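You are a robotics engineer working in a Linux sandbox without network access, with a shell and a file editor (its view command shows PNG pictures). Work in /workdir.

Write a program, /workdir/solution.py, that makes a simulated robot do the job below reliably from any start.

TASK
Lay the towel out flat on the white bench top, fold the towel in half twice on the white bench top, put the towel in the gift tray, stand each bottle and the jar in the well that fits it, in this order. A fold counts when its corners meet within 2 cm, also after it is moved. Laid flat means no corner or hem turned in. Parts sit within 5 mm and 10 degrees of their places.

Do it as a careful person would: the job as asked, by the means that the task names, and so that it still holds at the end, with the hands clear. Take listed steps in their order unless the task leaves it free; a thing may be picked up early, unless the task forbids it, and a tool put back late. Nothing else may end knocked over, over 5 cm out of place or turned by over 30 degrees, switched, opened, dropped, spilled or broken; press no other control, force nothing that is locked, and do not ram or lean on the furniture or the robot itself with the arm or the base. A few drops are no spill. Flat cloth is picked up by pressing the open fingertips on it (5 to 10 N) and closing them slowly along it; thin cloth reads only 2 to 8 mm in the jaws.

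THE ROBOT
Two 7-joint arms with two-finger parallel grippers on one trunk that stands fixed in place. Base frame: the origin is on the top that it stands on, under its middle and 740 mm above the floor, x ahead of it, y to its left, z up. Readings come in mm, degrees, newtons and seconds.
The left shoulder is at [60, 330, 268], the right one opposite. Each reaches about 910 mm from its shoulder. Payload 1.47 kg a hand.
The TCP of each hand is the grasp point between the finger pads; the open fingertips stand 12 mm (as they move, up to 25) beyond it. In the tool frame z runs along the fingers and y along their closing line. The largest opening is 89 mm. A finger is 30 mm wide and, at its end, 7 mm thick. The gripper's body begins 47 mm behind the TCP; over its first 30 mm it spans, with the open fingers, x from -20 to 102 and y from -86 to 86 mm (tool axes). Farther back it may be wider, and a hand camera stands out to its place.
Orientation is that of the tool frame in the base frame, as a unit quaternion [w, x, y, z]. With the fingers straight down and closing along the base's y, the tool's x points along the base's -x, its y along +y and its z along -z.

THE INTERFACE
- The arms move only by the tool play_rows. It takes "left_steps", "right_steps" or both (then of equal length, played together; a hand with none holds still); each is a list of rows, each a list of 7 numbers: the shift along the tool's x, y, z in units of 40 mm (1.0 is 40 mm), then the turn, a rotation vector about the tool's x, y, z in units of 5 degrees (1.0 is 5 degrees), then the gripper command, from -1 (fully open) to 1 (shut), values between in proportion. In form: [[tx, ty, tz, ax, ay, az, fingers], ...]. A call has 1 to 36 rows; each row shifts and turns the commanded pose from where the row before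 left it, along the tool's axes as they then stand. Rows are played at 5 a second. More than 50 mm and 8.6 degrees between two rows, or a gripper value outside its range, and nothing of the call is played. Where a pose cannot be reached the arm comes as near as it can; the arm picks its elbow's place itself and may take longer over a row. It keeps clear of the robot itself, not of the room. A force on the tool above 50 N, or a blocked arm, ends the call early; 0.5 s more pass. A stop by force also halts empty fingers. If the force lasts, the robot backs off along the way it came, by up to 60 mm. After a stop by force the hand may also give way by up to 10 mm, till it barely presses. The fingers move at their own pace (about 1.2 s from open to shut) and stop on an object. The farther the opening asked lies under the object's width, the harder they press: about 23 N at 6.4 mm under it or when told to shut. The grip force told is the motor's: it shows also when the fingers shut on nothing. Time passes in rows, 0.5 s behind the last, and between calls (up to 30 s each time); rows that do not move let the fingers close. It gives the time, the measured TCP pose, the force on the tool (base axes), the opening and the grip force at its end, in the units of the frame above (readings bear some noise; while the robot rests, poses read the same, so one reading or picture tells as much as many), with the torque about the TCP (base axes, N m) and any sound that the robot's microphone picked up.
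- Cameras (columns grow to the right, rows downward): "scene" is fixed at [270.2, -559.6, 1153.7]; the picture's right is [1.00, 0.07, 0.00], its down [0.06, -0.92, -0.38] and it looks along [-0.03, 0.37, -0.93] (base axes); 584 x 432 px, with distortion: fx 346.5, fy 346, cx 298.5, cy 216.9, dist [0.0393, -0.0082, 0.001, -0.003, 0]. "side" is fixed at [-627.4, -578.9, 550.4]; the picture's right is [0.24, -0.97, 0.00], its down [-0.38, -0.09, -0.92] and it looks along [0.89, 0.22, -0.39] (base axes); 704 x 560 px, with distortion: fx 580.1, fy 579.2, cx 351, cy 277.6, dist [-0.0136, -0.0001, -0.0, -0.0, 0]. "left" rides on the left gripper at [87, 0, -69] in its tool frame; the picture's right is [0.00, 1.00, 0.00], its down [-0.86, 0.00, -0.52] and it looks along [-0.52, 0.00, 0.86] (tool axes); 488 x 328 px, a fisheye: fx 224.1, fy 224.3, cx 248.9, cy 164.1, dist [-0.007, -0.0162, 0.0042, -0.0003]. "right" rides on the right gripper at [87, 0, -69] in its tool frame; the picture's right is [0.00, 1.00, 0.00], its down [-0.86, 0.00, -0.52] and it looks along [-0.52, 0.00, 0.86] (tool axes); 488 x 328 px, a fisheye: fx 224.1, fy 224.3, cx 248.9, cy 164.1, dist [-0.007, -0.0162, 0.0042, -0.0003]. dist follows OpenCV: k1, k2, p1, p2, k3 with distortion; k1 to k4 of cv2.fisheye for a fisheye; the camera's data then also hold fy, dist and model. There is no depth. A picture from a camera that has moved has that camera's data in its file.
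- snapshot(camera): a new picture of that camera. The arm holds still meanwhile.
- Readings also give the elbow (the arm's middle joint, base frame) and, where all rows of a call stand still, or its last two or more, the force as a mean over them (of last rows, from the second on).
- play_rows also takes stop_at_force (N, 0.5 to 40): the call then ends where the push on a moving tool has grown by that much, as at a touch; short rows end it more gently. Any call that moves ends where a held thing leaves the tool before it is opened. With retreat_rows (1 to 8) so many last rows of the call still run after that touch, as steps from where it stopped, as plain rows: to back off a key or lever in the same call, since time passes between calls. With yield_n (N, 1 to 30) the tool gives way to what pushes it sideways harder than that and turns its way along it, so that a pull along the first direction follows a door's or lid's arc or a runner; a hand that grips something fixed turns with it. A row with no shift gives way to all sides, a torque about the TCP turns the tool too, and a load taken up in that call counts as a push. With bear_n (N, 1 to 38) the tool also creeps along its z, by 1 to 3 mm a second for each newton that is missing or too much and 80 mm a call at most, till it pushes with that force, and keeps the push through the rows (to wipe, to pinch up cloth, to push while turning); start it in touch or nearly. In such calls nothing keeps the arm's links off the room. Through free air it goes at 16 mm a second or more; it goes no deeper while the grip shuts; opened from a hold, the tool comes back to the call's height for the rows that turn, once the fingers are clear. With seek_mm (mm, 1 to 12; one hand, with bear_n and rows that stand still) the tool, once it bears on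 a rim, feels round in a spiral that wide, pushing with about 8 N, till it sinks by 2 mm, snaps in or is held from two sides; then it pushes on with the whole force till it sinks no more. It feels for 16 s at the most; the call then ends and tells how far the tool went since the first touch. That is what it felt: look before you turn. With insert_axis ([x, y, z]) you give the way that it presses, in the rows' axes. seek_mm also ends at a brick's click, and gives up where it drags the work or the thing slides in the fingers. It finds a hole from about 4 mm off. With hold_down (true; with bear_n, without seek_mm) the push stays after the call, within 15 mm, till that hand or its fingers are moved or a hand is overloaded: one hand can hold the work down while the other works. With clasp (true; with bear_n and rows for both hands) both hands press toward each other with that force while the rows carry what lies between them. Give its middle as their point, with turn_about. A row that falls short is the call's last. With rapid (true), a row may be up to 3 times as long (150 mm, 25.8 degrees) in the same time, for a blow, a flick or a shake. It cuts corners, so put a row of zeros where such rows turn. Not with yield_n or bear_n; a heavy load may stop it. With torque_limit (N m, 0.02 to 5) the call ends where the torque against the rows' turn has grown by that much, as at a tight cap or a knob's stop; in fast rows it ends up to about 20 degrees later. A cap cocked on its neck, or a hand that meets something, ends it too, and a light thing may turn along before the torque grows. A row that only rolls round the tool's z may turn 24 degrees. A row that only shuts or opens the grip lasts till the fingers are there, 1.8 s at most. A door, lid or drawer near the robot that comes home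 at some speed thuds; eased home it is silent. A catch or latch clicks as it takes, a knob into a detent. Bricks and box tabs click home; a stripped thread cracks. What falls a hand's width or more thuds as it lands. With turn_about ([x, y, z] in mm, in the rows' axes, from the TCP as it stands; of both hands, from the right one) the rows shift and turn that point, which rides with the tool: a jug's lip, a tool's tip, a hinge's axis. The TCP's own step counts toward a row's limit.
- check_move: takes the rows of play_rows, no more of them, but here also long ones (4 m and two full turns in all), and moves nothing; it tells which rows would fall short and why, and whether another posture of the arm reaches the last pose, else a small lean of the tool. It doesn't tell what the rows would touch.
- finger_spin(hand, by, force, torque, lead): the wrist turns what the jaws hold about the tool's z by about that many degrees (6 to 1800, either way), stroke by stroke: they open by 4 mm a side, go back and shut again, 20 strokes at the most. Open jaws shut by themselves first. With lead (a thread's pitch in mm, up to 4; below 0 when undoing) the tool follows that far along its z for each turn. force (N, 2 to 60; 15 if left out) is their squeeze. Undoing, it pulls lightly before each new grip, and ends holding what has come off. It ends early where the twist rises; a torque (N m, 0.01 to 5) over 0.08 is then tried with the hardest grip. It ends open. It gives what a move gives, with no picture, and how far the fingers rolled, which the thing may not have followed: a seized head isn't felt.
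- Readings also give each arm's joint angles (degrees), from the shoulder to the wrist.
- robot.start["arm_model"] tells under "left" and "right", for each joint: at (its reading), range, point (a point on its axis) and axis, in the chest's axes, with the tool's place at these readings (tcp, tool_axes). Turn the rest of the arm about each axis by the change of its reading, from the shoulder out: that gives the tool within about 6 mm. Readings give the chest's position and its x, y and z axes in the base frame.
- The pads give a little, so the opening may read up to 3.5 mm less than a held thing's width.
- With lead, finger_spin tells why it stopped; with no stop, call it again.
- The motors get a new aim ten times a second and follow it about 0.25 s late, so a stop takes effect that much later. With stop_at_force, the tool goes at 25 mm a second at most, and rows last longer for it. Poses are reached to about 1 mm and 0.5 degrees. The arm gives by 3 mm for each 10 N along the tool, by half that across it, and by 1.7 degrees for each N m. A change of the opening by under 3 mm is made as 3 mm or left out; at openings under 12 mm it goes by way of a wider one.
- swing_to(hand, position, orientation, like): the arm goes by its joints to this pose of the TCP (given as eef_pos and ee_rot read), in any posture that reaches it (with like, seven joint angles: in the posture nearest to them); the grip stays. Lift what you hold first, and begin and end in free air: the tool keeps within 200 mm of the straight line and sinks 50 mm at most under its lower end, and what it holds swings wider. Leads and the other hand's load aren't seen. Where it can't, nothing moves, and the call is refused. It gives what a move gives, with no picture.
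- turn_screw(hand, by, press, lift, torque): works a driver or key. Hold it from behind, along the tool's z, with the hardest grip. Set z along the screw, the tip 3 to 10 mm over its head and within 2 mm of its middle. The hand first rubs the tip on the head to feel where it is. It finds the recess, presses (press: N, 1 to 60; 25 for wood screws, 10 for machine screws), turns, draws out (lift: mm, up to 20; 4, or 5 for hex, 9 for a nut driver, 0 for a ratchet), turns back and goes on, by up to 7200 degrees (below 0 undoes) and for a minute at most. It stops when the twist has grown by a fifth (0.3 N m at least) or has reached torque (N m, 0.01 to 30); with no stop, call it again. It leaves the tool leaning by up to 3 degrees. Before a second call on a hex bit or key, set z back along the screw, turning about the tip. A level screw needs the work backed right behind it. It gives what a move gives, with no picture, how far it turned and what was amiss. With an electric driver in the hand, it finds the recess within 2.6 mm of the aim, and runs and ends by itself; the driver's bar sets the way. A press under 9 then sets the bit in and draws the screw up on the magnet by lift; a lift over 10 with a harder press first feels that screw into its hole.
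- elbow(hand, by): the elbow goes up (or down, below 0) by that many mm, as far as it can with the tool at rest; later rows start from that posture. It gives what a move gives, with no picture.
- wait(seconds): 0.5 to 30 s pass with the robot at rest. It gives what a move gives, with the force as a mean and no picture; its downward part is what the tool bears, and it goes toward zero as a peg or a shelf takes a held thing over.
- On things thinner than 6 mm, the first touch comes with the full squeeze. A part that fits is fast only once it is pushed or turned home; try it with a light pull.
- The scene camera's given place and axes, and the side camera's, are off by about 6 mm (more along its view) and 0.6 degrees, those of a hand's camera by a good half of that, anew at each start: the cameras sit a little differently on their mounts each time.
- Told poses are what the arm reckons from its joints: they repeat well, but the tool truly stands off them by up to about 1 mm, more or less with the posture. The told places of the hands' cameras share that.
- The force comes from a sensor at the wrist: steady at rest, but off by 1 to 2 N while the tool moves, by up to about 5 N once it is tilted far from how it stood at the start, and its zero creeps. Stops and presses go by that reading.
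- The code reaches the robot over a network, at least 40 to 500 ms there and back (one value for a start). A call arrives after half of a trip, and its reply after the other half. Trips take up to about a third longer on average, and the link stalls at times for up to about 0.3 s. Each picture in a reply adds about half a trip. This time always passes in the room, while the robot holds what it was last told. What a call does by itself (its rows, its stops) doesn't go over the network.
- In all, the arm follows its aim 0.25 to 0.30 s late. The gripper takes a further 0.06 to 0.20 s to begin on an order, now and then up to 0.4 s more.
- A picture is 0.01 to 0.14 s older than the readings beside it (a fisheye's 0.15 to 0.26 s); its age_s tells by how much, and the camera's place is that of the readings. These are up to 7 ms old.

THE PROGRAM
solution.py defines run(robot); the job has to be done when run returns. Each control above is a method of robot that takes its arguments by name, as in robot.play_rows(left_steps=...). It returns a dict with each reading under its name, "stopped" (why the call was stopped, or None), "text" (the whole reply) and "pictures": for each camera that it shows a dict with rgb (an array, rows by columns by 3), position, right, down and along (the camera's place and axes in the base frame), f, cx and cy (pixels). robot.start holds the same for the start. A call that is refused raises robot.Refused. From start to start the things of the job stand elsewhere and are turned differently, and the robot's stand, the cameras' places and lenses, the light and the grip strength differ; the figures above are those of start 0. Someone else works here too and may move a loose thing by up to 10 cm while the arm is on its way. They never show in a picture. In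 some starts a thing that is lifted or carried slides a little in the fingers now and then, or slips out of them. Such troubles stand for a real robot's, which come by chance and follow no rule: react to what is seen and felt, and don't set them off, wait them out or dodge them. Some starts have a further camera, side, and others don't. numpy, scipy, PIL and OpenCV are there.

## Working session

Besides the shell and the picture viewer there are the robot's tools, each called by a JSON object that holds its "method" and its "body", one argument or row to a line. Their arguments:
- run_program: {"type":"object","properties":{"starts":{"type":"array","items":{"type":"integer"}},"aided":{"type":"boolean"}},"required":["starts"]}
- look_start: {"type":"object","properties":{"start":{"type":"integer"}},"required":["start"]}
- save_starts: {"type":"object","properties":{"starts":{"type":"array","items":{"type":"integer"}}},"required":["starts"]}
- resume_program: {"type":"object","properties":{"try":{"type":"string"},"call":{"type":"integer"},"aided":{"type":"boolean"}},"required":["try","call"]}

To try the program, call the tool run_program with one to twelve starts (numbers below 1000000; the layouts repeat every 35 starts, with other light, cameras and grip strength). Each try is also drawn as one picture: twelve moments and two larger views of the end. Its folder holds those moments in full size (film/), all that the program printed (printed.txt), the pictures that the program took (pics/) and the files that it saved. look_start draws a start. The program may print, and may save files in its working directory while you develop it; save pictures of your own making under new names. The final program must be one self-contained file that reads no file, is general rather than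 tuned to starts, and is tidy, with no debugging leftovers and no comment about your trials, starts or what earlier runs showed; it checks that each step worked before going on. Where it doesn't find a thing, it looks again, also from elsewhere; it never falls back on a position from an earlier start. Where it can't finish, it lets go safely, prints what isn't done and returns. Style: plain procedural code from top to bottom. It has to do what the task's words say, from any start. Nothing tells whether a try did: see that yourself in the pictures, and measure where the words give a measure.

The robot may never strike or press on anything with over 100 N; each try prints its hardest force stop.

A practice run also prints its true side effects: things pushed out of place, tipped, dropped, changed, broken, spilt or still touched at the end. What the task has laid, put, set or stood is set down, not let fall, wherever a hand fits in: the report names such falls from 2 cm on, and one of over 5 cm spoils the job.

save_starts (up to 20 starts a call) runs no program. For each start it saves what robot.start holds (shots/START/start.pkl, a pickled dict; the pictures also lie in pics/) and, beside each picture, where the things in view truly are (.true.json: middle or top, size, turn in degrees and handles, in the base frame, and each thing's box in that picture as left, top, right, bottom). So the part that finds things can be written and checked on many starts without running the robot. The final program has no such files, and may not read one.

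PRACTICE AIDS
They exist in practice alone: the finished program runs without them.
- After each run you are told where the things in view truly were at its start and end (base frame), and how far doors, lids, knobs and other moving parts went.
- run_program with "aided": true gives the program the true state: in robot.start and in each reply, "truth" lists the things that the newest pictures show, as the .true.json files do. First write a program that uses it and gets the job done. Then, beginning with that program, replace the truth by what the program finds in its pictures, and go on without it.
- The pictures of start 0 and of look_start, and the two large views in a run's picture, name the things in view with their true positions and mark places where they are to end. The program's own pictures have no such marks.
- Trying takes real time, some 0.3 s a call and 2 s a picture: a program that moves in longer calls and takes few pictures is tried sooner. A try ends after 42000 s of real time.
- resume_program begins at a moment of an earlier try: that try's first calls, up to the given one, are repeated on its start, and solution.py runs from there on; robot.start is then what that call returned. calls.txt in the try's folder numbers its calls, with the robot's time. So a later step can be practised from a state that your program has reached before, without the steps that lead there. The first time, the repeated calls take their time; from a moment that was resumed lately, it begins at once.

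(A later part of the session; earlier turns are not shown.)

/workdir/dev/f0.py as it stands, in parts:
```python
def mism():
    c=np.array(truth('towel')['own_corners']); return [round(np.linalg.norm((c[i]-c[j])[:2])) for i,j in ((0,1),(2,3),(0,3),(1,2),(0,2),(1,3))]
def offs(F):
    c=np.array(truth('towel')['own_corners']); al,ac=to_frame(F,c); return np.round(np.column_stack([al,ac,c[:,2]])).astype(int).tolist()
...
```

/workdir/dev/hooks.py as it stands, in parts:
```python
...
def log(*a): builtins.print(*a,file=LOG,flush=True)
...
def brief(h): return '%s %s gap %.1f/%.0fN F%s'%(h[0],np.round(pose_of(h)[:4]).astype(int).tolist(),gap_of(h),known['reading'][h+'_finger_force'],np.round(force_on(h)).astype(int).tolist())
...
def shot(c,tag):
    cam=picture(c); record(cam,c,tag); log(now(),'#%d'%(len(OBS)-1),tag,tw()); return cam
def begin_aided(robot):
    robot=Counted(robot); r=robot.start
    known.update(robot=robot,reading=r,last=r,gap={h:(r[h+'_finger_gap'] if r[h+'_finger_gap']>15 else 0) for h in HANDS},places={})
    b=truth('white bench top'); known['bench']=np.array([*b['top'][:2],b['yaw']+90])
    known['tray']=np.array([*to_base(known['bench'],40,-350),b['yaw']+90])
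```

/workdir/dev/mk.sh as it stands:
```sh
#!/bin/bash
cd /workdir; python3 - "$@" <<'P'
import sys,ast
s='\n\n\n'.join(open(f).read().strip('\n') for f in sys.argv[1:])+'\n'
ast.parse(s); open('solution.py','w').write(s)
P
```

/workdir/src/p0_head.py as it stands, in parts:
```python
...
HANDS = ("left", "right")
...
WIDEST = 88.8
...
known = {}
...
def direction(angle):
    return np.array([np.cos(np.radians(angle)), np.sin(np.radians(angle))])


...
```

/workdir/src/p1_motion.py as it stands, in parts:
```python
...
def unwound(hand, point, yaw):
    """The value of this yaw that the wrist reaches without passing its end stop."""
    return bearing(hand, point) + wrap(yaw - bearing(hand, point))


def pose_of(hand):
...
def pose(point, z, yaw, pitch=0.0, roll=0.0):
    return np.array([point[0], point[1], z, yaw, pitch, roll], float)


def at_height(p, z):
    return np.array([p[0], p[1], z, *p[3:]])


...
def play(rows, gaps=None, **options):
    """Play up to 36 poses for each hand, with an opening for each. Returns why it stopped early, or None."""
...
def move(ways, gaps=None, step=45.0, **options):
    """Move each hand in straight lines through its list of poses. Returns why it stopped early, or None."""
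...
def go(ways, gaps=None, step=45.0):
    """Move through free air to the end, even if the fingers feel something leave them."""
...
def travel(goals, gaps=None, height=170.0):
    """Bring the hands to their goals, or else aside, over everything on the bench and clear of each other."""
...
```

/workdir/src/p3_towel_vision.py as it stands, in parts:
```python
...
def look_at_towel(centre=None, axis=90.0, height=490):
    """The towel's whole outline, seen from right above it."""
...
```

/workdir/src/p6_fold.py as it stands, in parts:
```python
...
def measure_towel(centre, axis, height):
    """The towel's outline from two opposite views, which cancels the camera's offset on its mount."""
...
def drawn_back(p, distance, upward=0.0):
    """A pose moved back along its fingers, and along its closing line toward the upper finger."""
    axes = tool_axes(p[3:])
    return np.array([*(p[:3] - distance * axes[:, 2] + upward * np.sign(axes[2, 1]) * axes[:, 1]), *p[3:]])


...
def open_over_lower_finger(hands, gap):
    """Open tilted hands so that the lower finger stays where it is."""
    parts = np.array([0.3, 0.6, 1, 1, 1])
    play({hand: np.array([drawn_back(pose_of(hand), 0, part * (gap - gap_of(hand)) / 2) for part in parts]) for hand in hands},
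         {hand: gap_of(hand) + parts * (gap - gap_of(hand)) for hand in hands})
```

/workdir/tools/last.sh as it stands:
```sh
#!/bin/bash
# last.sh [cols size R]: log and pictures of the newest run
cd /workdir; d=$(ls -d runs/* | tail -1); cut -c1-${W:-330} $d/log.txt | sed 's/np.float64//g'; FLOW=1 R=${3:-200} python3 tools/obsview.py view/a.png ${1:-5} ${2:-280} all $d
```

{"method": "resume_program", "body": {
  "try": "027_start27",
  "call": 59,
  "aided": true
}}

```text
start 27: the program ran to its end; ended at 211 s after 18 calls; force stops 0; side effects: none; picture: runs/033_start27/film.png
truly, at the start (base frame, mm): towel middle [295.0, -22.0, 19.0], its own corners [[291.0, -91.0, 3.0], [386.0, -9.0, 3.0], [184.0, 122.0, 3.0], [232.0, -136.0, 14.0]], 36% lying open; white bench top top [320.0, -250.0, 0.0], turned -90.0 degrees; tray top [328.0, -600.0, 5.0], turned -90.0 degrees; round conditioner bottle middle [305.0, -801.0, 44.0], turned -13.0 degrees; small shampoo bottle middle [417.0, -817.0, 51.0], turned -90.0 degrees; small mask jar middle [84.0, -781.0, 23.0], turned -1.0 degrees
truly, at the end (base frame, mm): towel middle [287.0, 2.0, 12.0], its own corners [[235.0, 108.0, 3.0], [228.0, 108.0, 21.0], [211.0, 97.0, 18.0], [221.0, 103.0, 12.0]], 27% lying open; white bench top top [320.0, -250.0, 0.0], turned -90.0 degrees; tray top [328.0, -600.0, 5.0], turned -90.0 degrees; round conditioner bottle middle [305.0, -801.0, 44.0], turned -13.0 degrees; small shampoo bottle middle [417.0, -817.0, 51.0], turned -90.0 degrees; small mask jar middle [84.0, -781.0, 23.0], turned -1.0 degrees
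```

```bash
cd /workdir; cat > dev/e17.py <<'E'
def run(robot):
    begin_aided(robot); known['gap']={h:24 for h in HANDS}
    F=np.array([419.4,24.9,-22.4]); h='right'
    log(offs(F)); p=pose(F,30,0)
    travel({h:at_height(p,130)},{h:WIDEST},130); move({h:[at_height(p,45)]}); move({h:[at_height(p,20)]},step=10,stop_at_force=3)
    play({h:np.tile(pose_of(h),(4,1))},bear_n=5); p=pose_of(h); log(brief(h),offs(F))
    move({h:[p+[0,0,0,45,0,0]]},bear_n=5); log(brief(h),offs(F+[0,0,45]))
    move({h:[p+[0,0,0,90,0,0]]},bear_n=5); log(brief(h),offs(F+[0,0,90]))
    go({h:[at_height(pose_of(h),130)]}); look_at_towel(F[:2],F[2]+90,350); log(mism())
    p=pose(F,30,90); travel({h:at_height(p,130)},{h:WIDEST},130); move({h:[at_height(p,45)]}); move({h:[at_height(p,20)]},step=10,stop_at_force=3)
    play({h:np.tile(pose_of(h),(4,1))},bear_n=5); p=pose_of(h)
    move({h:[p+[0,-150,0,0,0,0]]},step=20,bear_n=5); log(brief(h),offs(F+[0,-150,90]))
    go({h:[at_height(pose_of(h),130)]}); look_at_towel(F[:2]+[0,-150],F[2]+90,350); log(mism())
E
dev/mk.sh src/p*.py dev/hooks.py dev/f0.py dev/e17.py
```

```text
(no output)
```

{"method": "resume_program", "body": {
  "try": "027_start27",
  "call": 59,
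  "aided": true
}}

```text
start 27: the program ran to its end; ended at 212 s after 17 calls; force stops 0; side effects: none; picture: runs/034_start27/film.png
truly, at the start (base frame, mm): towel middle [295.0, -22.0, 19.0], its own corners [[291.0, -91.0, 3.0], [386.0, -9.0, 3.0], [184.0, 122.0, 3.0], [232.0, -136.0, 14.0]], 36% lying open; white bench top top [320.0, -250.0, 0.0], turned -90.0 degrees; tray top [328.0, -600.0, 5.0], turned -90.0 degrees; round conditioner bottle middle [305.0, -801.0, 44.0], turned -13.0 degrees; small shampoo bottle middle [417.0, -817.0, 51.0], turned -90.0 degrees; small mask jar middle [84.0, -781.0, 23.0], turned -1.0 degrees
truly, at the end (base frame, mm): towel middle [416.0, -118.0, 6.0], its own corners [[387.0, 45.0, 8.0], [257.0, -182.0, 10.0], [262.0, -186.0, 5.0], [389.0, 43.0, 3.0]], 50% lying open; white bench top top [320.0, -250.0, 0.0], turned -90.0 degrees; tray top [328.0, -600.0, 5.0], turned -90.0 degrees; round conditioner bottle middle [305.0, -801.0, 44.0], turned -13.0 degrees; small shampoo bottle middle [417.0, -817.0, 51.0], turned -90.0 degrees; small mask jar middle [84.0, -781.0, 23.0], turned -1.0 degrees
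```

```bash
cd /workdir; for d in runs/03[34]*; do echo $d; grep -v '#' $d/log.txt | cut -c1-200; done; FLOW=1 R=200 python3 tools/obsview.py view/a.png 6 250 all runs/03[34]*
```

```text
runs/033_start27
[c5 192s]  pinch True l [454, 110, 53, 67] gap 9.1/21N F[-1, -2, 0] r [385, -58, 52, -113] gap 10.1/18N F[1, 2, 0]
pinched [[114, 108, 8], [-106, 108, 10], [-111, 101, 6], [115, 105, 3]]
hang [[26, 105, 32], [-17, 106, 32], [-3, 99, 20], [7, 101, 21]] l [456, 111, 171, 68] gap 9.1/22N F[-1, -2, 0] r [386, -58, 171, -113] gap 10.1/17N F[1, 2, 0]
43.39999999999992
tilted [[-105, 106, 21], [-132, 106, 48], [-126, 94, 24], [-119, 103, 21]]
   (110, 118) [[-77, 107, 3], [-100, 106, 15], [-102, 95, 3], [-91, 103, 5]] [-0.6 -1.1 -0.4]
   (60, 92) [[-80, 108, 3], [-93, 109, 15], [-107, 97, 8], [-94, 104, 5]] [-0.2 -1.1 -0.3]
   (15, 58) [[-63, 109, 3], [-74, 109, 20], [-90, 97, 17], [-77, 104, 11]] [-0.6 -1.5 -0.4]
   (0, 48) [[-55, 108, 3], [-62, 108, 21], [-79, 97, 18], [-69, 103, 12]] [-0.5 -1.  -0.4]
open [[-55, 108, 3], [-63, 108, 21], [-79, 97, 18], [-69, 103, 12]]
[c16 207s] [[-55, 108, 3], [-62, 108, 21], [-79, 97, 18], [-69, 103, 12]] [7, 12, 15, 20, 26, 9]
runs/034_start27
[[136, 106, 8], [-139, 105, 11], [-139, 98, 5], [136, 103, 3]]
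r [419, 25, 19, 0] gap 89.1/1N F[0, -1, 4] [[136, 106, 8], [-139, 105, 11], [-139, 98, 5], [136, 103, 3]]
r [420, 26, 19, 45] gap 89.1/1N F[1, 0, 6] [[144, 90, 8], [-120, 125, 10], [-121, 118, 5], [143, 86, 3]]
r [419, 25, 19, 90] gap 89.1/1N F[0, 0, 5] [[144, 87, 8], [-117, 130, 10], [-119, 122, 5], [142, 84, 3]]
[264, 263, 4, 7, 265, 263]
r [421, -124, 19, 90] gap 89.1/1N F[1, 2, 5] [[146, 95, 8], [-113, 129, 10], [-115, 122, 5], [144, 92, 3]]
[262, 262, 3, 6, 263, 261]
```

View /workdir/view/a.png

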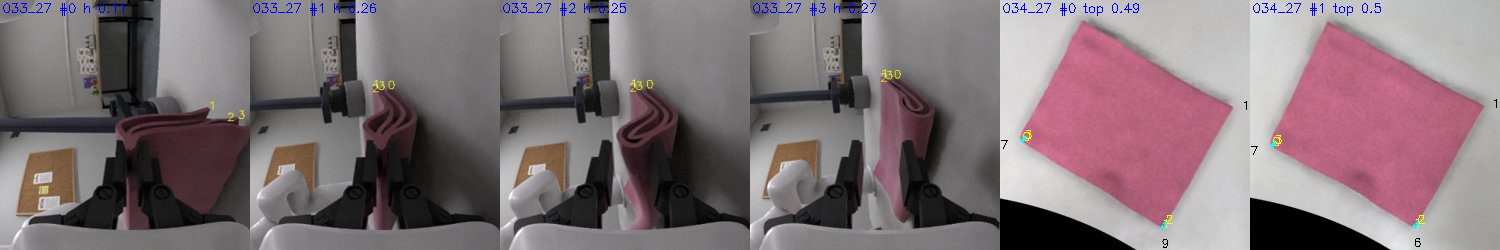

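```bash
cd /workdir
cat >> dev/f0.py <<'E'
def jaw_pose(hand,point,z,inward,tilt,side,gap=0.,finger=0):
    p=pose(point,z,unwound(hand,point,inward+90*side),0,-tilt*side)
    length=25.3-55+np.sqrt(55**2-(gap/2-8.5)**2); t=np.radians(tilt); d=direction(inward)
    p[:3]-=length*np.array([*(d*np.sin(t)),-np.cos(t)])+finger*gap/2*np.array([*(d*np.cos(t)),np.sin(t)])
    return p
def raw(rows,gaps=None,**o):
    global hand_clearance
    keep=hand_clearance; hand_clearance=lambda a,b: 99
    try: return move(rows,gaps,**o) if not o.pop('rows',0) else play(rows,gaps,**o)
    finally: hand_clearance=keep
def edge_at(outline,point,way):
    """the outline's farthest point along way, near the line through point"""
    d=outline-point; near=abs(d@direction(way+90))<12
    return point+direction(way)*(d[near]@direction(way)).max()
E
cat > dev/e18.py <<'E'
def run(robot):
    begin_aided(robot); known['gap']={h:24 for h in HANDS}
    t=measure_towel(np.array([370.,60]),90,480); F=np.array([0,0,0.]); log(offs(F))
    h='left'
    for y,kind in ((210,'pivot'),(-90,'scoop')):
        e=edge_at(t['outline'],np.array([370.,y]),0); log(kind,e); side=-1 if y<0 else 1
        J=lambda dx,z,tilt,g,f: jaw_pose(h,e+[-dx,0],z,180,tilt,side,g,f)
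        if kind=='scoop':
            travel({h:J(-25,110,45,42,-1)},{h:42},130); go({h:[J(-25,30,45,42,-1),J(-15,6.5,45,42,-1)]},step=15); log(brief(h))
            go({h:[J(22,6.5,45,42,-1)]},step=8); log('in',offs(F),brief(h)); shot(h,'h')
            gs=np.r_[np.linspace(42,0,9)[1:],0,0]; lag=np.r_[42,gs[:-1]]
            play({h:np.array([J(22,7,45,max(g,6),-1) for g in lag])},{h:gs}); tilt=45; dx=22
        else:
            th=lambda g: min(40,np.degrees(np.arcsin(9/(g+7))))
            travel({h:J(46,110,th(62),62,1)},{h:62},130); go({h:[J(46,30,th(62),62,1),J(46,9,th(62),62,1)]},step=10); log('in',offs(F),brief(h)); shot(h,'h')
            gs=np.r_[np.linspace(62,0,15)[1:],0,0]; lag=np.r_[62,gs[:-1]]
            play({h:np.array([J(46,10,th(max(g,9)),max(g,9),1) for g in lag])},{h:gs}); tilt=th(9); dx=42
        log('shut',offs(F),brief(h)); shot(h,'h')
        go({h:[J(dx+8,45,tilt,6,-1),J(dx+25,85,tilt,6,-1)]},step=15); log('up',offs(F),brief(h)); shot(h,'h')
        if kind=='pivot':
            go({h:[J(dx+8,45,tilt,6,-1),J(dx-5,9,tilt,6,-1)]},step=15); open_over_lower_finger([h],26); go({h:[drawn_back(pose_of(h),50,10)]},step=15); log('back',offs(F)); shot(h,'h')
    travel_keep=jaw_pose('right',np.array([350.,-230]),60,90,50,1,45,-1)
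    go({'right':[at_height(travel_keep,200),travel_keep]},{'right':45}); shot('right','h')
E
dev/mk.sh src/p*.py dev/hooks.py dev/f0.py dev/e18.py
```

```text
(no output)
```

{"method": "resume_program", "body": {
  "try": "026_start27",
  "call": 61,
  "aided": true
}}

```text
start 27: the program crashed; ended at 209 s after 16 calls; force stops 0; side effects: none; picture: runs/035_start27/film.png
truly, at the start (base frame, mm): towel middle [295.0, -22.0, 19.0], its own corners [[291.0, -91.0, 3.0], [386.0, -9.0, 3.0], [184.0, 122.0, 3.0], [232.0, -136.0, 14.0]], 36% lying open; white bench top top [320.0, -250.0, 0.0], turned -90.0 degrees; tray top [328.0, -600.0, 5.0], turned -90.0 degrees; round conditioner bottle middle [305.0, -801.0, 44.0], turned -13.0 degrees; small shampoo bottle middle [417.0, -817.0, 51.0], turned -90.0 degrees; small mask jar middle [84.0, -781.0, 23.0], turned -1.0 degrees
truly, at the end (base frame, mm): towel middle [367.0, 73.0, 7.0], its own corners [[324.0, 291.0, 7.0], [320.0, 287.0, 11.0], [313.0, -143.0, 8.0], [314.0, -139.0, 3.0]], 50% lying open; white bench top top [320.0, -250.0, 0.0], turned -90.0 degrees; tray top [328.0, -600.0, 5.0], turned -90.0 degrees; round conditioner bottle middle [305.0, -801.0, 44.0], turned -13.0 degrees; small shampoo bottle middle [417.0, -817.0, 51.0], turned -90.0 degrees; small mask jar middle [84.0, -781.0, 23.0], turned -1.0 degrees; gift tray middle [360.0, -600.0, 13.0], turned -90.0 degrees
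Traceback (most recent call last):
  File "solution.py", line 967, in run
    travel({h:J(-25,110,45,42,-1)},{h:42},130); go({h:[J(-25,30,45,42,-1),J(-15,6.5,45,42,-1)]},step=15); log(brief(h))
    ~~~~~~^^^^^^^^^^^^^^^^^^^^^^^^^^^^^^^^^^^^
  File "solution.py", line 279, in travel
    go(leg, gaps)
    ~~^^^^^^^^^^^
  File "solution.py", line 228, in go
    raise Trouble("an arm was stopped: " + stopped)
<run_path>.Trouble: an arm was stopped: a pose was out of reach
```

```bash
cd /workdir; tools/last.sh 5 300 260 | grep -v '#'
```

```text
[[317, 279, 7], [308, 276, 12], [307, -156, 8], [308, -152, 3]]
pivot [442.1 210. ]
in [[317, 279, 7], [308, 276, 12], [307, -156, 8], [308, -152, 3]] l [430, 210, 26, -90] gap 61.9/0N F[0, 0, 0]
shut [[300, 276, 6], [292, 271, 11], [307, -156, 8], [308, -152, 3]] l [413, 209, 29, -90] gap 12.3/17N F[0, 0, 0]
up [[331, 287, 6], [327, 283, 10], [313, -143, 8], [314, -139, 3]] l [387, 210, 106, -90] gap 12.3/18N F[0, 0, 0]
back [[324, 291, 7], [320, 287, 11], [313, -143, 8], [314, -139, 3]]
scoop [436.1 -90. ]
   SHORT [c16 202s] left hand out of reach, approached as far as the arm can: row 27 (row 27: the arm is stretched; short by 9.0 mm and 6.0 degrees)
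```

View /workdir/view/a.png

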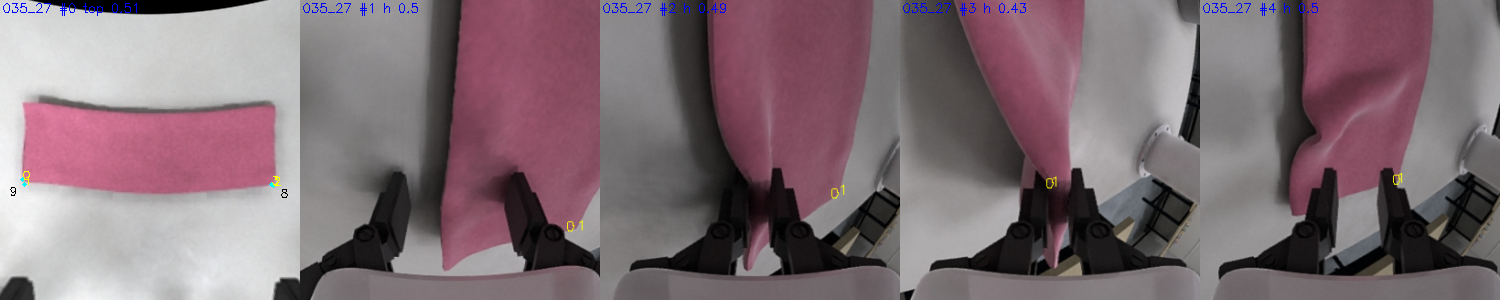

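```bash
cd /workdir && ls -la . src dev tools && wc -l src/*.py dev/*.py
```

```text
.:
total 96
drwxr-xr-x 10 agent agent  4096 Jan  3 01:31 .
drwxr-xr-x 22 root  root   4096 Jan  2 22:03 ..
drwxr-xr-x  2 agent agent  4096 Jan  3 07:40 dev
drwxr-xr-x  2 agent agent  4096 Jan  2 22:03 pics
drwxr-xr-x 44 agent agent  4096 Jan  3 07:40 runs
drwxr-xr-x 37 agent agent  4096 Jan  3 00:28 shots
-rw-r--r--  1 agent agent 48156 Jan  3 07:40 solution.py
drwxr-xr-x  2 agent agent  4096 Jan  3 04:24 src
drwxr-xr-x  3 agent agent  4096 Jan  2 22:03 start0
drwxr-xr-x  2 agent agent  4096 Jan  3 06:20 tools
drwxr-xr-x  2 agent agent  4096 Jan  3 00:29 view

dev:
total 124
drwxr-xr-x  2 agent agent 4096 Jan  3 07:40 .
drwxr-xr-x 10 agent agent 4096 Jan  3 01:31 ..
-rw-r--r--  1 agent agent  933 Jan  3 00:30 e1.py
-rw-r--r--  1 agent agent 1265 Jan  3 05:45 e10.py
-rw-r--r--  1 agent agent  495 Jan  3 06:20 e11.py
-rw-r--r--  1 agent agent 1020 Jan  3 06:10 e12.py
-rw-r--r--  1 agent agent 1142 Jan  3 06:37 e13.py
-rw-r--r--  1 agent agent 1371 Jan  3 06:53 e14.py
-rw-r--r--  1 agent agent 1341 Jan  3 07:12 e15.py
-rw-r--r--  1 agent agent 1132 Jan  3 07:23 e16.py
-rw-r--r--  1 agent agent  998 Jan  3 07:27 e17.py
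-rw-r--r--  1 agent agent 1744 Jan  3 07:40 e18.py
-rw-r--r--  1 agent agent 2037 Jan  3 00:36 e2.py
-rw-r--r--  1 agent agent 4387 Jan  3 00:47 e3.py
-rw-r--r--  1 agent agent 1311 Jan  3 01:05 e4.py
-rw-r--r--  1 agent agent  882 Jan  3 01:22 e5.py
-rw-r--r--  1 agent agent  449 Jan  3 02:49 e6.py
-rw-r--r--  1 agent agent  503 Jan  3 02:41 e7.py
-rw-r--r--  1 agent agent  814 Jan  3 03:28 e8.py
-rw-r--r--  1 agent agent  449 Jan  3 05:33 e9.py
-rw-r--r--  1 agent agent 1714 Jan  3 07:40 f0.py
-rw-r--r--  1 agent agent 3077 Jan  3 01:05 h0.py
-rw-r--r--  1 agent agent 2779 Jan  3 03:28 hooks.py
-rw-r--r--  1 agent agent 4203 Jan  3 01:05 lib0.py
-rwxr-xr-x  1 agent agent  181 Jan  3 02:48 mk.sh
-rw-r--r--  1 agent agent 4992 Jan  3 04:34 p6_twohand.py
-rwxr-xr-x  1 agent agent  139 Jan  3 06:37 var.sh
-rw-r--r--  1 agent agent 1024 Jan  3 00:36 vis0.py

src:
total 60
drwxr-xr-x  2 agent agent  4096 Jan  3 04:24 .
drwxr-xr-x 10 agent agent  4096 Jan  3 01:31 ..
-rw-r--r--  1 agent agent  2129 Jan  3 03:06 p0_head.py
-rw-r--r--  1 agent agent 10083 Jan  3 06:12 p1_motion.py
-rw-r--r--  1 agent agent  3313 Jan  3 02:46 p2_vision.py
-rw-r--r--  1 agent agent  6477 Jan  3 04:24 p3_towel_vision.py
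-rw-r--r--  1 agent agent 14567 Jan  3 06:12 p5_flatten.py
-rw-r--r--  1 agent agent  5342 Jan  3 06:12 p6_fold.py

tools:
total 36
drwxr-xr-x  2 agent agent 4096 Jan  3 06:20 .
drwxr-xr-x 10 agent agent 4096 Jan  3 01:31 ..
-rw-r--r--  1 agent agent 1056 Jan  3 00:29 crop1.py
-rwxr-xr-x  1 agent agent  248 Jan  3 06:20 last.sh
-rw-r--r--  1 agent agent  552 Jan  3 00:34 mont.py
-rw-r--r--  1 agent agent 2649 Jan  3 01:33 obsview.py
-rw-r--r--  1 agent agent 1049 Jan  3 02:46 off.py
-rw-r--r--  1 agent agent  854 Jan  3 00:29 summ.py
-rw-r--r--  1 agent agent  892 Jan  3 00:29 summ2.py
   64 src/p0_head.py
  215 src/p1_motion.py
   76 src/p2_vision.py
  132 src/p3_towel_vision.py
  291 src/p5_flatten.py
   95 src/p6_fold.py
   24 dev/e1.py
   21 dev/e10.py
    7 dev/e11.py
   15 dev/e12.py
   19 dev/e13.py
   22 dev/e14.py
   21 dev/e15.py
   19 dev/e16.py
   13 dev/e17.py
   23 dev/e18.py
   39 dev/e2.py
   86 dev/e3.py
   22 dev/e4.py
   16 dev/e5.py
   11 dev/e6.py
    9 dev/e7.py
   16 dev/e8.py
    7 dev/e9.py
   27 dev/f0.py
   58 dev/h0.py
   50 dev/hooks.py
   81 dev/lib0.py
   82 dev/p6_twohand.py
   17 dev/vis0.py
 1578 total
```

```bash
cd /workdir && cat src/p0_head.py src/p1_motion.py
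```

```text
"""Lay a towel out flat, fold it twice, put it in the gift tray and stand two bottles and a jar in their wells.

Lengths are in mm and angles in degrees, in the base frame. A hand's pose is (x, y, z, yaw, pitch, roll): with pitch and
roll at zero the fingers point down and the tool's x, the side of its camera, points along yaw.
"""
import itertools

import cv2
import numpy as np
from scipy.spatial.transform import Rotation

HANDS = ("left", "right")
OTHER = {"left": "right", "right": "left"}
SIDE = {"left": 1, "right": -1}
SHOULDER = {"left": np.array([60.0, 330.0, 268.0]), "right": np.array([60.0, -330.0, 268.0])}
CAMERA_ON_TOOL = np.array([87.0, 0.0, -69.0])
WIDEST = 88.8
# Balls (x, y, z, radius in the tool frame) that enclose the fingers, the body, the wrist and the camera.
HAND_BALLS = np.array([[0, 22, 0, 24], [0, -22, 0, 24], [0, 42, -60, 40], [0, -42, -60, 40], [0, 0, -115, 56],
                       [0, 0, -175, 52], [0, 0, -245, 62], [87, 0, -69, 33], [62, 0, -112, 25]], float)

BENCH_SIZE = (800.0, 1280.0)
TRAY_SIZE = (350.0, 205.0)
TRAY_HEIGHT = 26.0
TOWEL_LONG, TOWEL_SHORT = 440.0, 272.0
TOWEL_DIAGONAL = float(np.hypot(TOWEL_LONG, TOWEL_SHORT))

# What the program knows so far: the robot, its newest readings, the openings asked for and the places found.
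known = {}


class Trouble(Exception):
    """A step that cannot be done."""


# ---------------------------------------------------------------- plane geometry

def wrap(angle):
    return (angle + 180) % 360 - 180


def unit(v):
    return v / (np.linalg.norm(v) + 1e-9)


def heading(v):
    return float(np.degrees(np.arctan2(v[1], v[0])))


def direction(angle):
    return np.array([np.cos(np.radians(angle)), np.sin(np.radians(angle))])


def to_base(frame, along, across):
    """A point given in a frame (x, y, angle), in the base frame."""
    return np.asarray(frame[:2]) + np.multiply.outer(along, direction(frame[2])) \
        + np.multiply.outer(across, direction(frame[2] + 90))


def to_frame(frame, points):
    d = np.asarray(points)[..., :2] - frame[:2]
    return d @ direction(frame[2]), d @ direction(frame[2] + 90)


# ---------------------------------------------------------------- moving the arms

def tool_axes(angles):
    yaw, pitch, roll = np.moveaxis(np.asarray(angles, float), -1, 0)
    return Rotation.from_euler("ZYX", np.stack([yaw, -pitch, roll + 180], -1), degrees=True).as_matrix()


def bearing(hand, point):
    return heading(np.asarray(point[:2]) - SHOULDER[hand][:2])


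def unwound(hand, point, yaw):
    """The value of this yaw that the wrist reaches without passing its end stop."""
    return bearing(hand, point) + wrap(yaw - bearing(hand, point))


def pose_of(hand):
    reading = known["reading"]
    w, x, y, z = reading[hand + "_ee_rot"]
    yaw, pitch, roll = Rotation.from_quat([x, y, z, w]).as_euler("ZYX", degrees=True)
    point = reading[hand + "_eef_pos"]
    by_joints = bearing(hand, point) + SIDE[hand] * reading[hand + "_joint angles"][6]
    return np.array([*point, by_joints + wrap(yaw - by_joints), -pitch, wrap(roll - 180)])


def gap_of(hand):
    return known["reading"][hand + "_finger_gap"]


def force_on(hand):
    reading = known["reading"]
    return np.array(reading.get(hand + "_mean force", reading[hand + "_contact_force"]))


def pose(point, z, yaw, pitch=0.0, roll=0.0):
    return np.array([point[0], point[1], z, yaw, pitch, roll], float)


def at_height(p, z):
    return np.array([p[0], p[1], z, *p[3:]])


def balls_at(poses):
    poses = np.atleast_2d(poses)
    return poses[:, None, :3] + np.einsum("nij,bj->nbi", tool_axes(poses[:, 3:]), HAND_BALLS[:, :3])


def arm_balls(hand, poses):
    """The centres of the hand's balls, followed by four along the forearm with the elbow up."""
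    balls = balls_at(poses)
    wrist = balls[:, 6] - SHOULDER[hand]
    outward = wrist * [1, 1, 0] / np.linalg.norm(wrist[:, :2], axis=1, keepdims=True)
    wrist = wrist - 76 * outward
    length = np.linalg.norm(wrist, axis=1, keepdims=True)
    rise = np.arcsin(wrist[:, 2:] / length) + np.arccos(np.clip((length - 34670 / length) / 595, -1, 1))
    elbow = 298 * (np.cos(rise) * outward + np.sin(rise) * [0, 0, 1])
    forearm = SHOULDER[hand] + elbow[:, None] + np.linspace(0, 1, 4)[:, None] * (wrist - elbow)[:, None]
    return np.concatenate([balls, forearm], axis=1)


def hand_clearance(left_poses, right_poses):
    radii = np.concatenate([HAND_BALLS[:, 3], np.full(4, 62.0)])
    apart = np.linalg.norm(arm_balls("left", left_poses)[:, :, None] - arm_balls("right", right_poses)[:, None], axis=-1)
    return (apart - radii[:, None] - radii).min()


def reach_margin(hand, poses):
    """How far these poses are inside the arm's reach and the wrist's range.

    Fingers that point away from the shoulder swing the elbow aside, and there is less room for that toward the mast.
    """
    poses = np.atleast_2d(poses)
    fingers = tool_axes(poses[:, 3:])[:, :, 2]
    flange = poses[:, :3] - 246.6 * fingers - SHOULDER[hand]
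    along = (flange * fingers).sum(1)
    wrist = np.hypot(along, np.linalg.norm(flange - along[:, None] * fingers, axis=1) - 76)
    outward = np.degrees(np.arctan2(flange[:, 1], flange[:, 0]))
    away, aside = ((fingers[:, :2] * direction(outward + turn).T).sum(1) for turn in (0, -90 * SIDE[hand]))
    return min((645 - wrist).min(), 3 * (wrist - 134).min(), (np.hypot(flange[:, 0], flange[:, 1]) - 140).min(),
               3 * (168 - abs(poses[:, 3] - outward)).min(), 300 * (0.35 + np.clip(aside, 0, 0.3) - away).min())


def room_margin(hand, poses):
    """How far the hand stays from the walls round the bench, the mast and the two arms' columns."""
    balls, radii = balls_at(poses), HAND_BALLS[:, 3]
    along, across = to_frame(known["bench"], balls)
    margin = (np.minimum(BENCH_SIZE[0] / 2 - along, BENCH_SIZE[1] / 2 + 150 - abs(across)) - radii).min()
    margin = min(margin, (np.hypot(balls[..., 0], balls[..., 1]) - 70 - radii).min())
    for arm in HANDS:
        thickness = np.where(balls[..., 2] < 130, 65, 75 if arm == hand else 115)
        margin = min(margin, (np.linalg.norm(balls[..., :2] - SHOULDER[arm][:2], axis=-1) - thickness - radii).min())
    return margin


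def in_rows(ways, step=45.0, turn=8.0):
    """Cut each hand's list of poses into rows of limited length; the hands pass their poses together."""
    count = max(len(way) for way in ways.values())
    ways = {hand: list(way) + [way[-1]] * (count - len(way)) for hand, way in ways.items()}
    rows = {hand: [] for hand in ways}
    for k in range(1, count):
        legs = {hand: way[k] - way[k - 1] for hand, way in ways.items()}
        n = max(int(np.ceil(max(np.linalg.norm(leg[:3]) / step, np.linalg.norm(leg[3:]) / turn, 1)))
                for leg in legs.values())
        for hand, leg in legs.items():
            rows[hand] += [ways[hand][k - 1] + leg * (i + 1) / n for i in range(n)]
    return {hand: np.array(r) for hand, r in rows.items()}


def with_start(start, ways):
    return {hand: [start[hand], *way] for hand, way in ways.items()}


def way_margin(ways):
    """The least margin along planned ways: to the limits of reach, to the room and between the hands."""
    rows = in_rows({hand: [way[0], *way] for hand, way in ways.items()}, 60, 15)
    margin = min(min(reach_margin(hand, r), room_margin(hand, r)) for hand, r in rows.items())
    return min(margin, hand_clearance(rows["left"], rows["right"]) - 15) if len(rows) == 2 else margin


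def as_steps(hand, poses, gaps):
    poses = np.vstack([pose_of(hand), poses])
    axes = tool_axes(poses[:, 3:])
    shifts = np.einsum("nji,nj->ni", axes[:-1], np.diff(poses[:, :3], axis=0)) / 40
    turns = Rotation.from_matrix(axes[:-1].transpose(0, 2, 1) @ axes[1:]).as_rotvec(degrees=True) / 5
    return np.column_stack([shifts, turns, np.clip(1 - 2 * np.asarray(gaps) / WIDEST, -1, 1)]).tolist()


def play(rows, gaps=None, **options):
    """Play up to 36 poses for each hand, with an opening for each. Returns why it stopped early, or None."""
    count = len(next(iter(rows.values())))
    left, right = (rows.get(hand, pose_of(hand)) for hand in HANDS)
    if hand_clearance(left, right) < min(5, hand_clearance(pose_of("left"), pose_of("right")) - 2):
        raise Trouble("the hands would meet")
    gaps = {hand: np.broadcast_to((gaps or {}).get(hand, known["gap"][hand]), count) for hand in rows}
    steps = {hand + "_steps": as_steps(hand, rows[hand], gaps[hand]) for hand in rows}
    known["reading"] = known["robot"].play_rows(**steps, **options)
    known["gap"].update({hand: g[-1] for hand, g in gaps.items()})
    fell_short = "out of reach" in known["reading"]["text"]
    return known["reading"]["stopped"] or ("a pose was out of reach" if fell_short else None)


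def let_slip(stopped):
    return stopped is not None and "left the tool" in stopped


def move(ways, gaps=None, step=45.0, **options):
    """Move each hand in straight lines through its list of poses. Returns why it stopped early, or None."""
    rows = in_rows({hand: [pose_of(hand), *way] for hand, way in ways.items()}, step)
    while len(next(iter(rows.values()))):
        stopped = play({hand: r[:36] for hand, r in rows.items()}, gaps, **options)
        if stopped:
            return stopped
        rows = {hand: r[36:] for hand, r in rows.items()}
    return None


def go(ways, gaps=None, step=45.0):
    """Move through free air to the end, even if the fingers feel something leave them."""
    stopped = move(ways, gaps, step)
    for _ in range(3):
        if let_slip(stopped):
            stopped = move({hand: rest_of(way, pose_of(hand)) for hand, way in ways.items()}, gaps, step)
    if stopped:
        raise Trouble("an arm was stopped: " + stopped)


def rest_of(way, now):
    """The poses of a way that still lie ahead."""
    for k in range(1, len(way)):
        a, b = way[k - 1][:3], way[k][:3]
        if np.linalg.norm(now[:3] - a) + np.linalg.norm(b - now[:3]) < np.linalg.norm(b - a) + 3:
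            return way[k:]
    return way


def set_fingers(gaps, rows=3):
    play({hand: np.tile(pose_of(hand), (rows, 1)) for hand in gaps},
         {hand: np.linspace(known["gap"][hand], gap, rows + 1)[1:] for hand, gap in gaps.items()})


def way_between(hand, start, goal, height):
    """Up to a safe height, across, round the arm's own column if need be, and down to the goal."""
    if np.allclose(start, goal, atol=3):
        return [goal]
    column = SHOULDER[hand][:2]
    first, last = at_height(start, max(start[2], height)), at_height(goal, max(goal[2], height))
    middle = (first + last) / 2
    least = min(300, (np.linalg.norm(first[:2] - column) + np.linalg.norm(last[:2] - column)) / 2 + 40)
    if np.linalg.norm(middle[:2] - column) < least - 45:
        middle[:2] = column + least * direction((bearing(hand, first) + bearing(hand, last)) / 2)
    return [first, middle, last, goal]


def parked(hand):
    """A pose as far out to the hand's own side as the walls allow."""
    poses = [pose(SHOULDER[hand][:2] + 290 * direction(a * SIDE[hand]), 380, 0) for a in (45, 30, 15, 0)]
    return next((p for p in poses if room_margin(hand, p) > 20), poses[-1])


def travel(goals, gaps=None, height=170.0):
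    """Bring the hands to their goals, or else aside, over everything on the bench and clear of each other."""
    start = {hand: pose_of(hand) for hand in HANDS}
    end = {hand: goals.get(hand, parked(hand)) for hand in HANDS}
    stops = [dict(zip(HANDS, pair)) for pair in itertools.product(*((end[h], parked(h), start[h]) for h in HANDS))]
    needed = min(15, *(hand_clearance(stop["left"], stop["right"]) - 1 for stop in (start, end)))
    best = (-np.inf, None)
    for between in itertools.chain(*(itertools.permutations(stops[1:-1], n) for n in range(3))):
        route = [start, *between, end]
        legs = [{hand: way_between(hand, a[hand], b[hand], height) for hand in HANDS} for a, b in zip(route, route[1:])]
        best = max(best, (min(hand_clearance(*in_rows(with_start(a, leg)).values()) for a, leg in zip(route, legs)), legs),
                   key=lambda entry: entry[0])
        if best[0] >= needed:
            break
    for leg in best[1]:
        go(leg, gaps)
```

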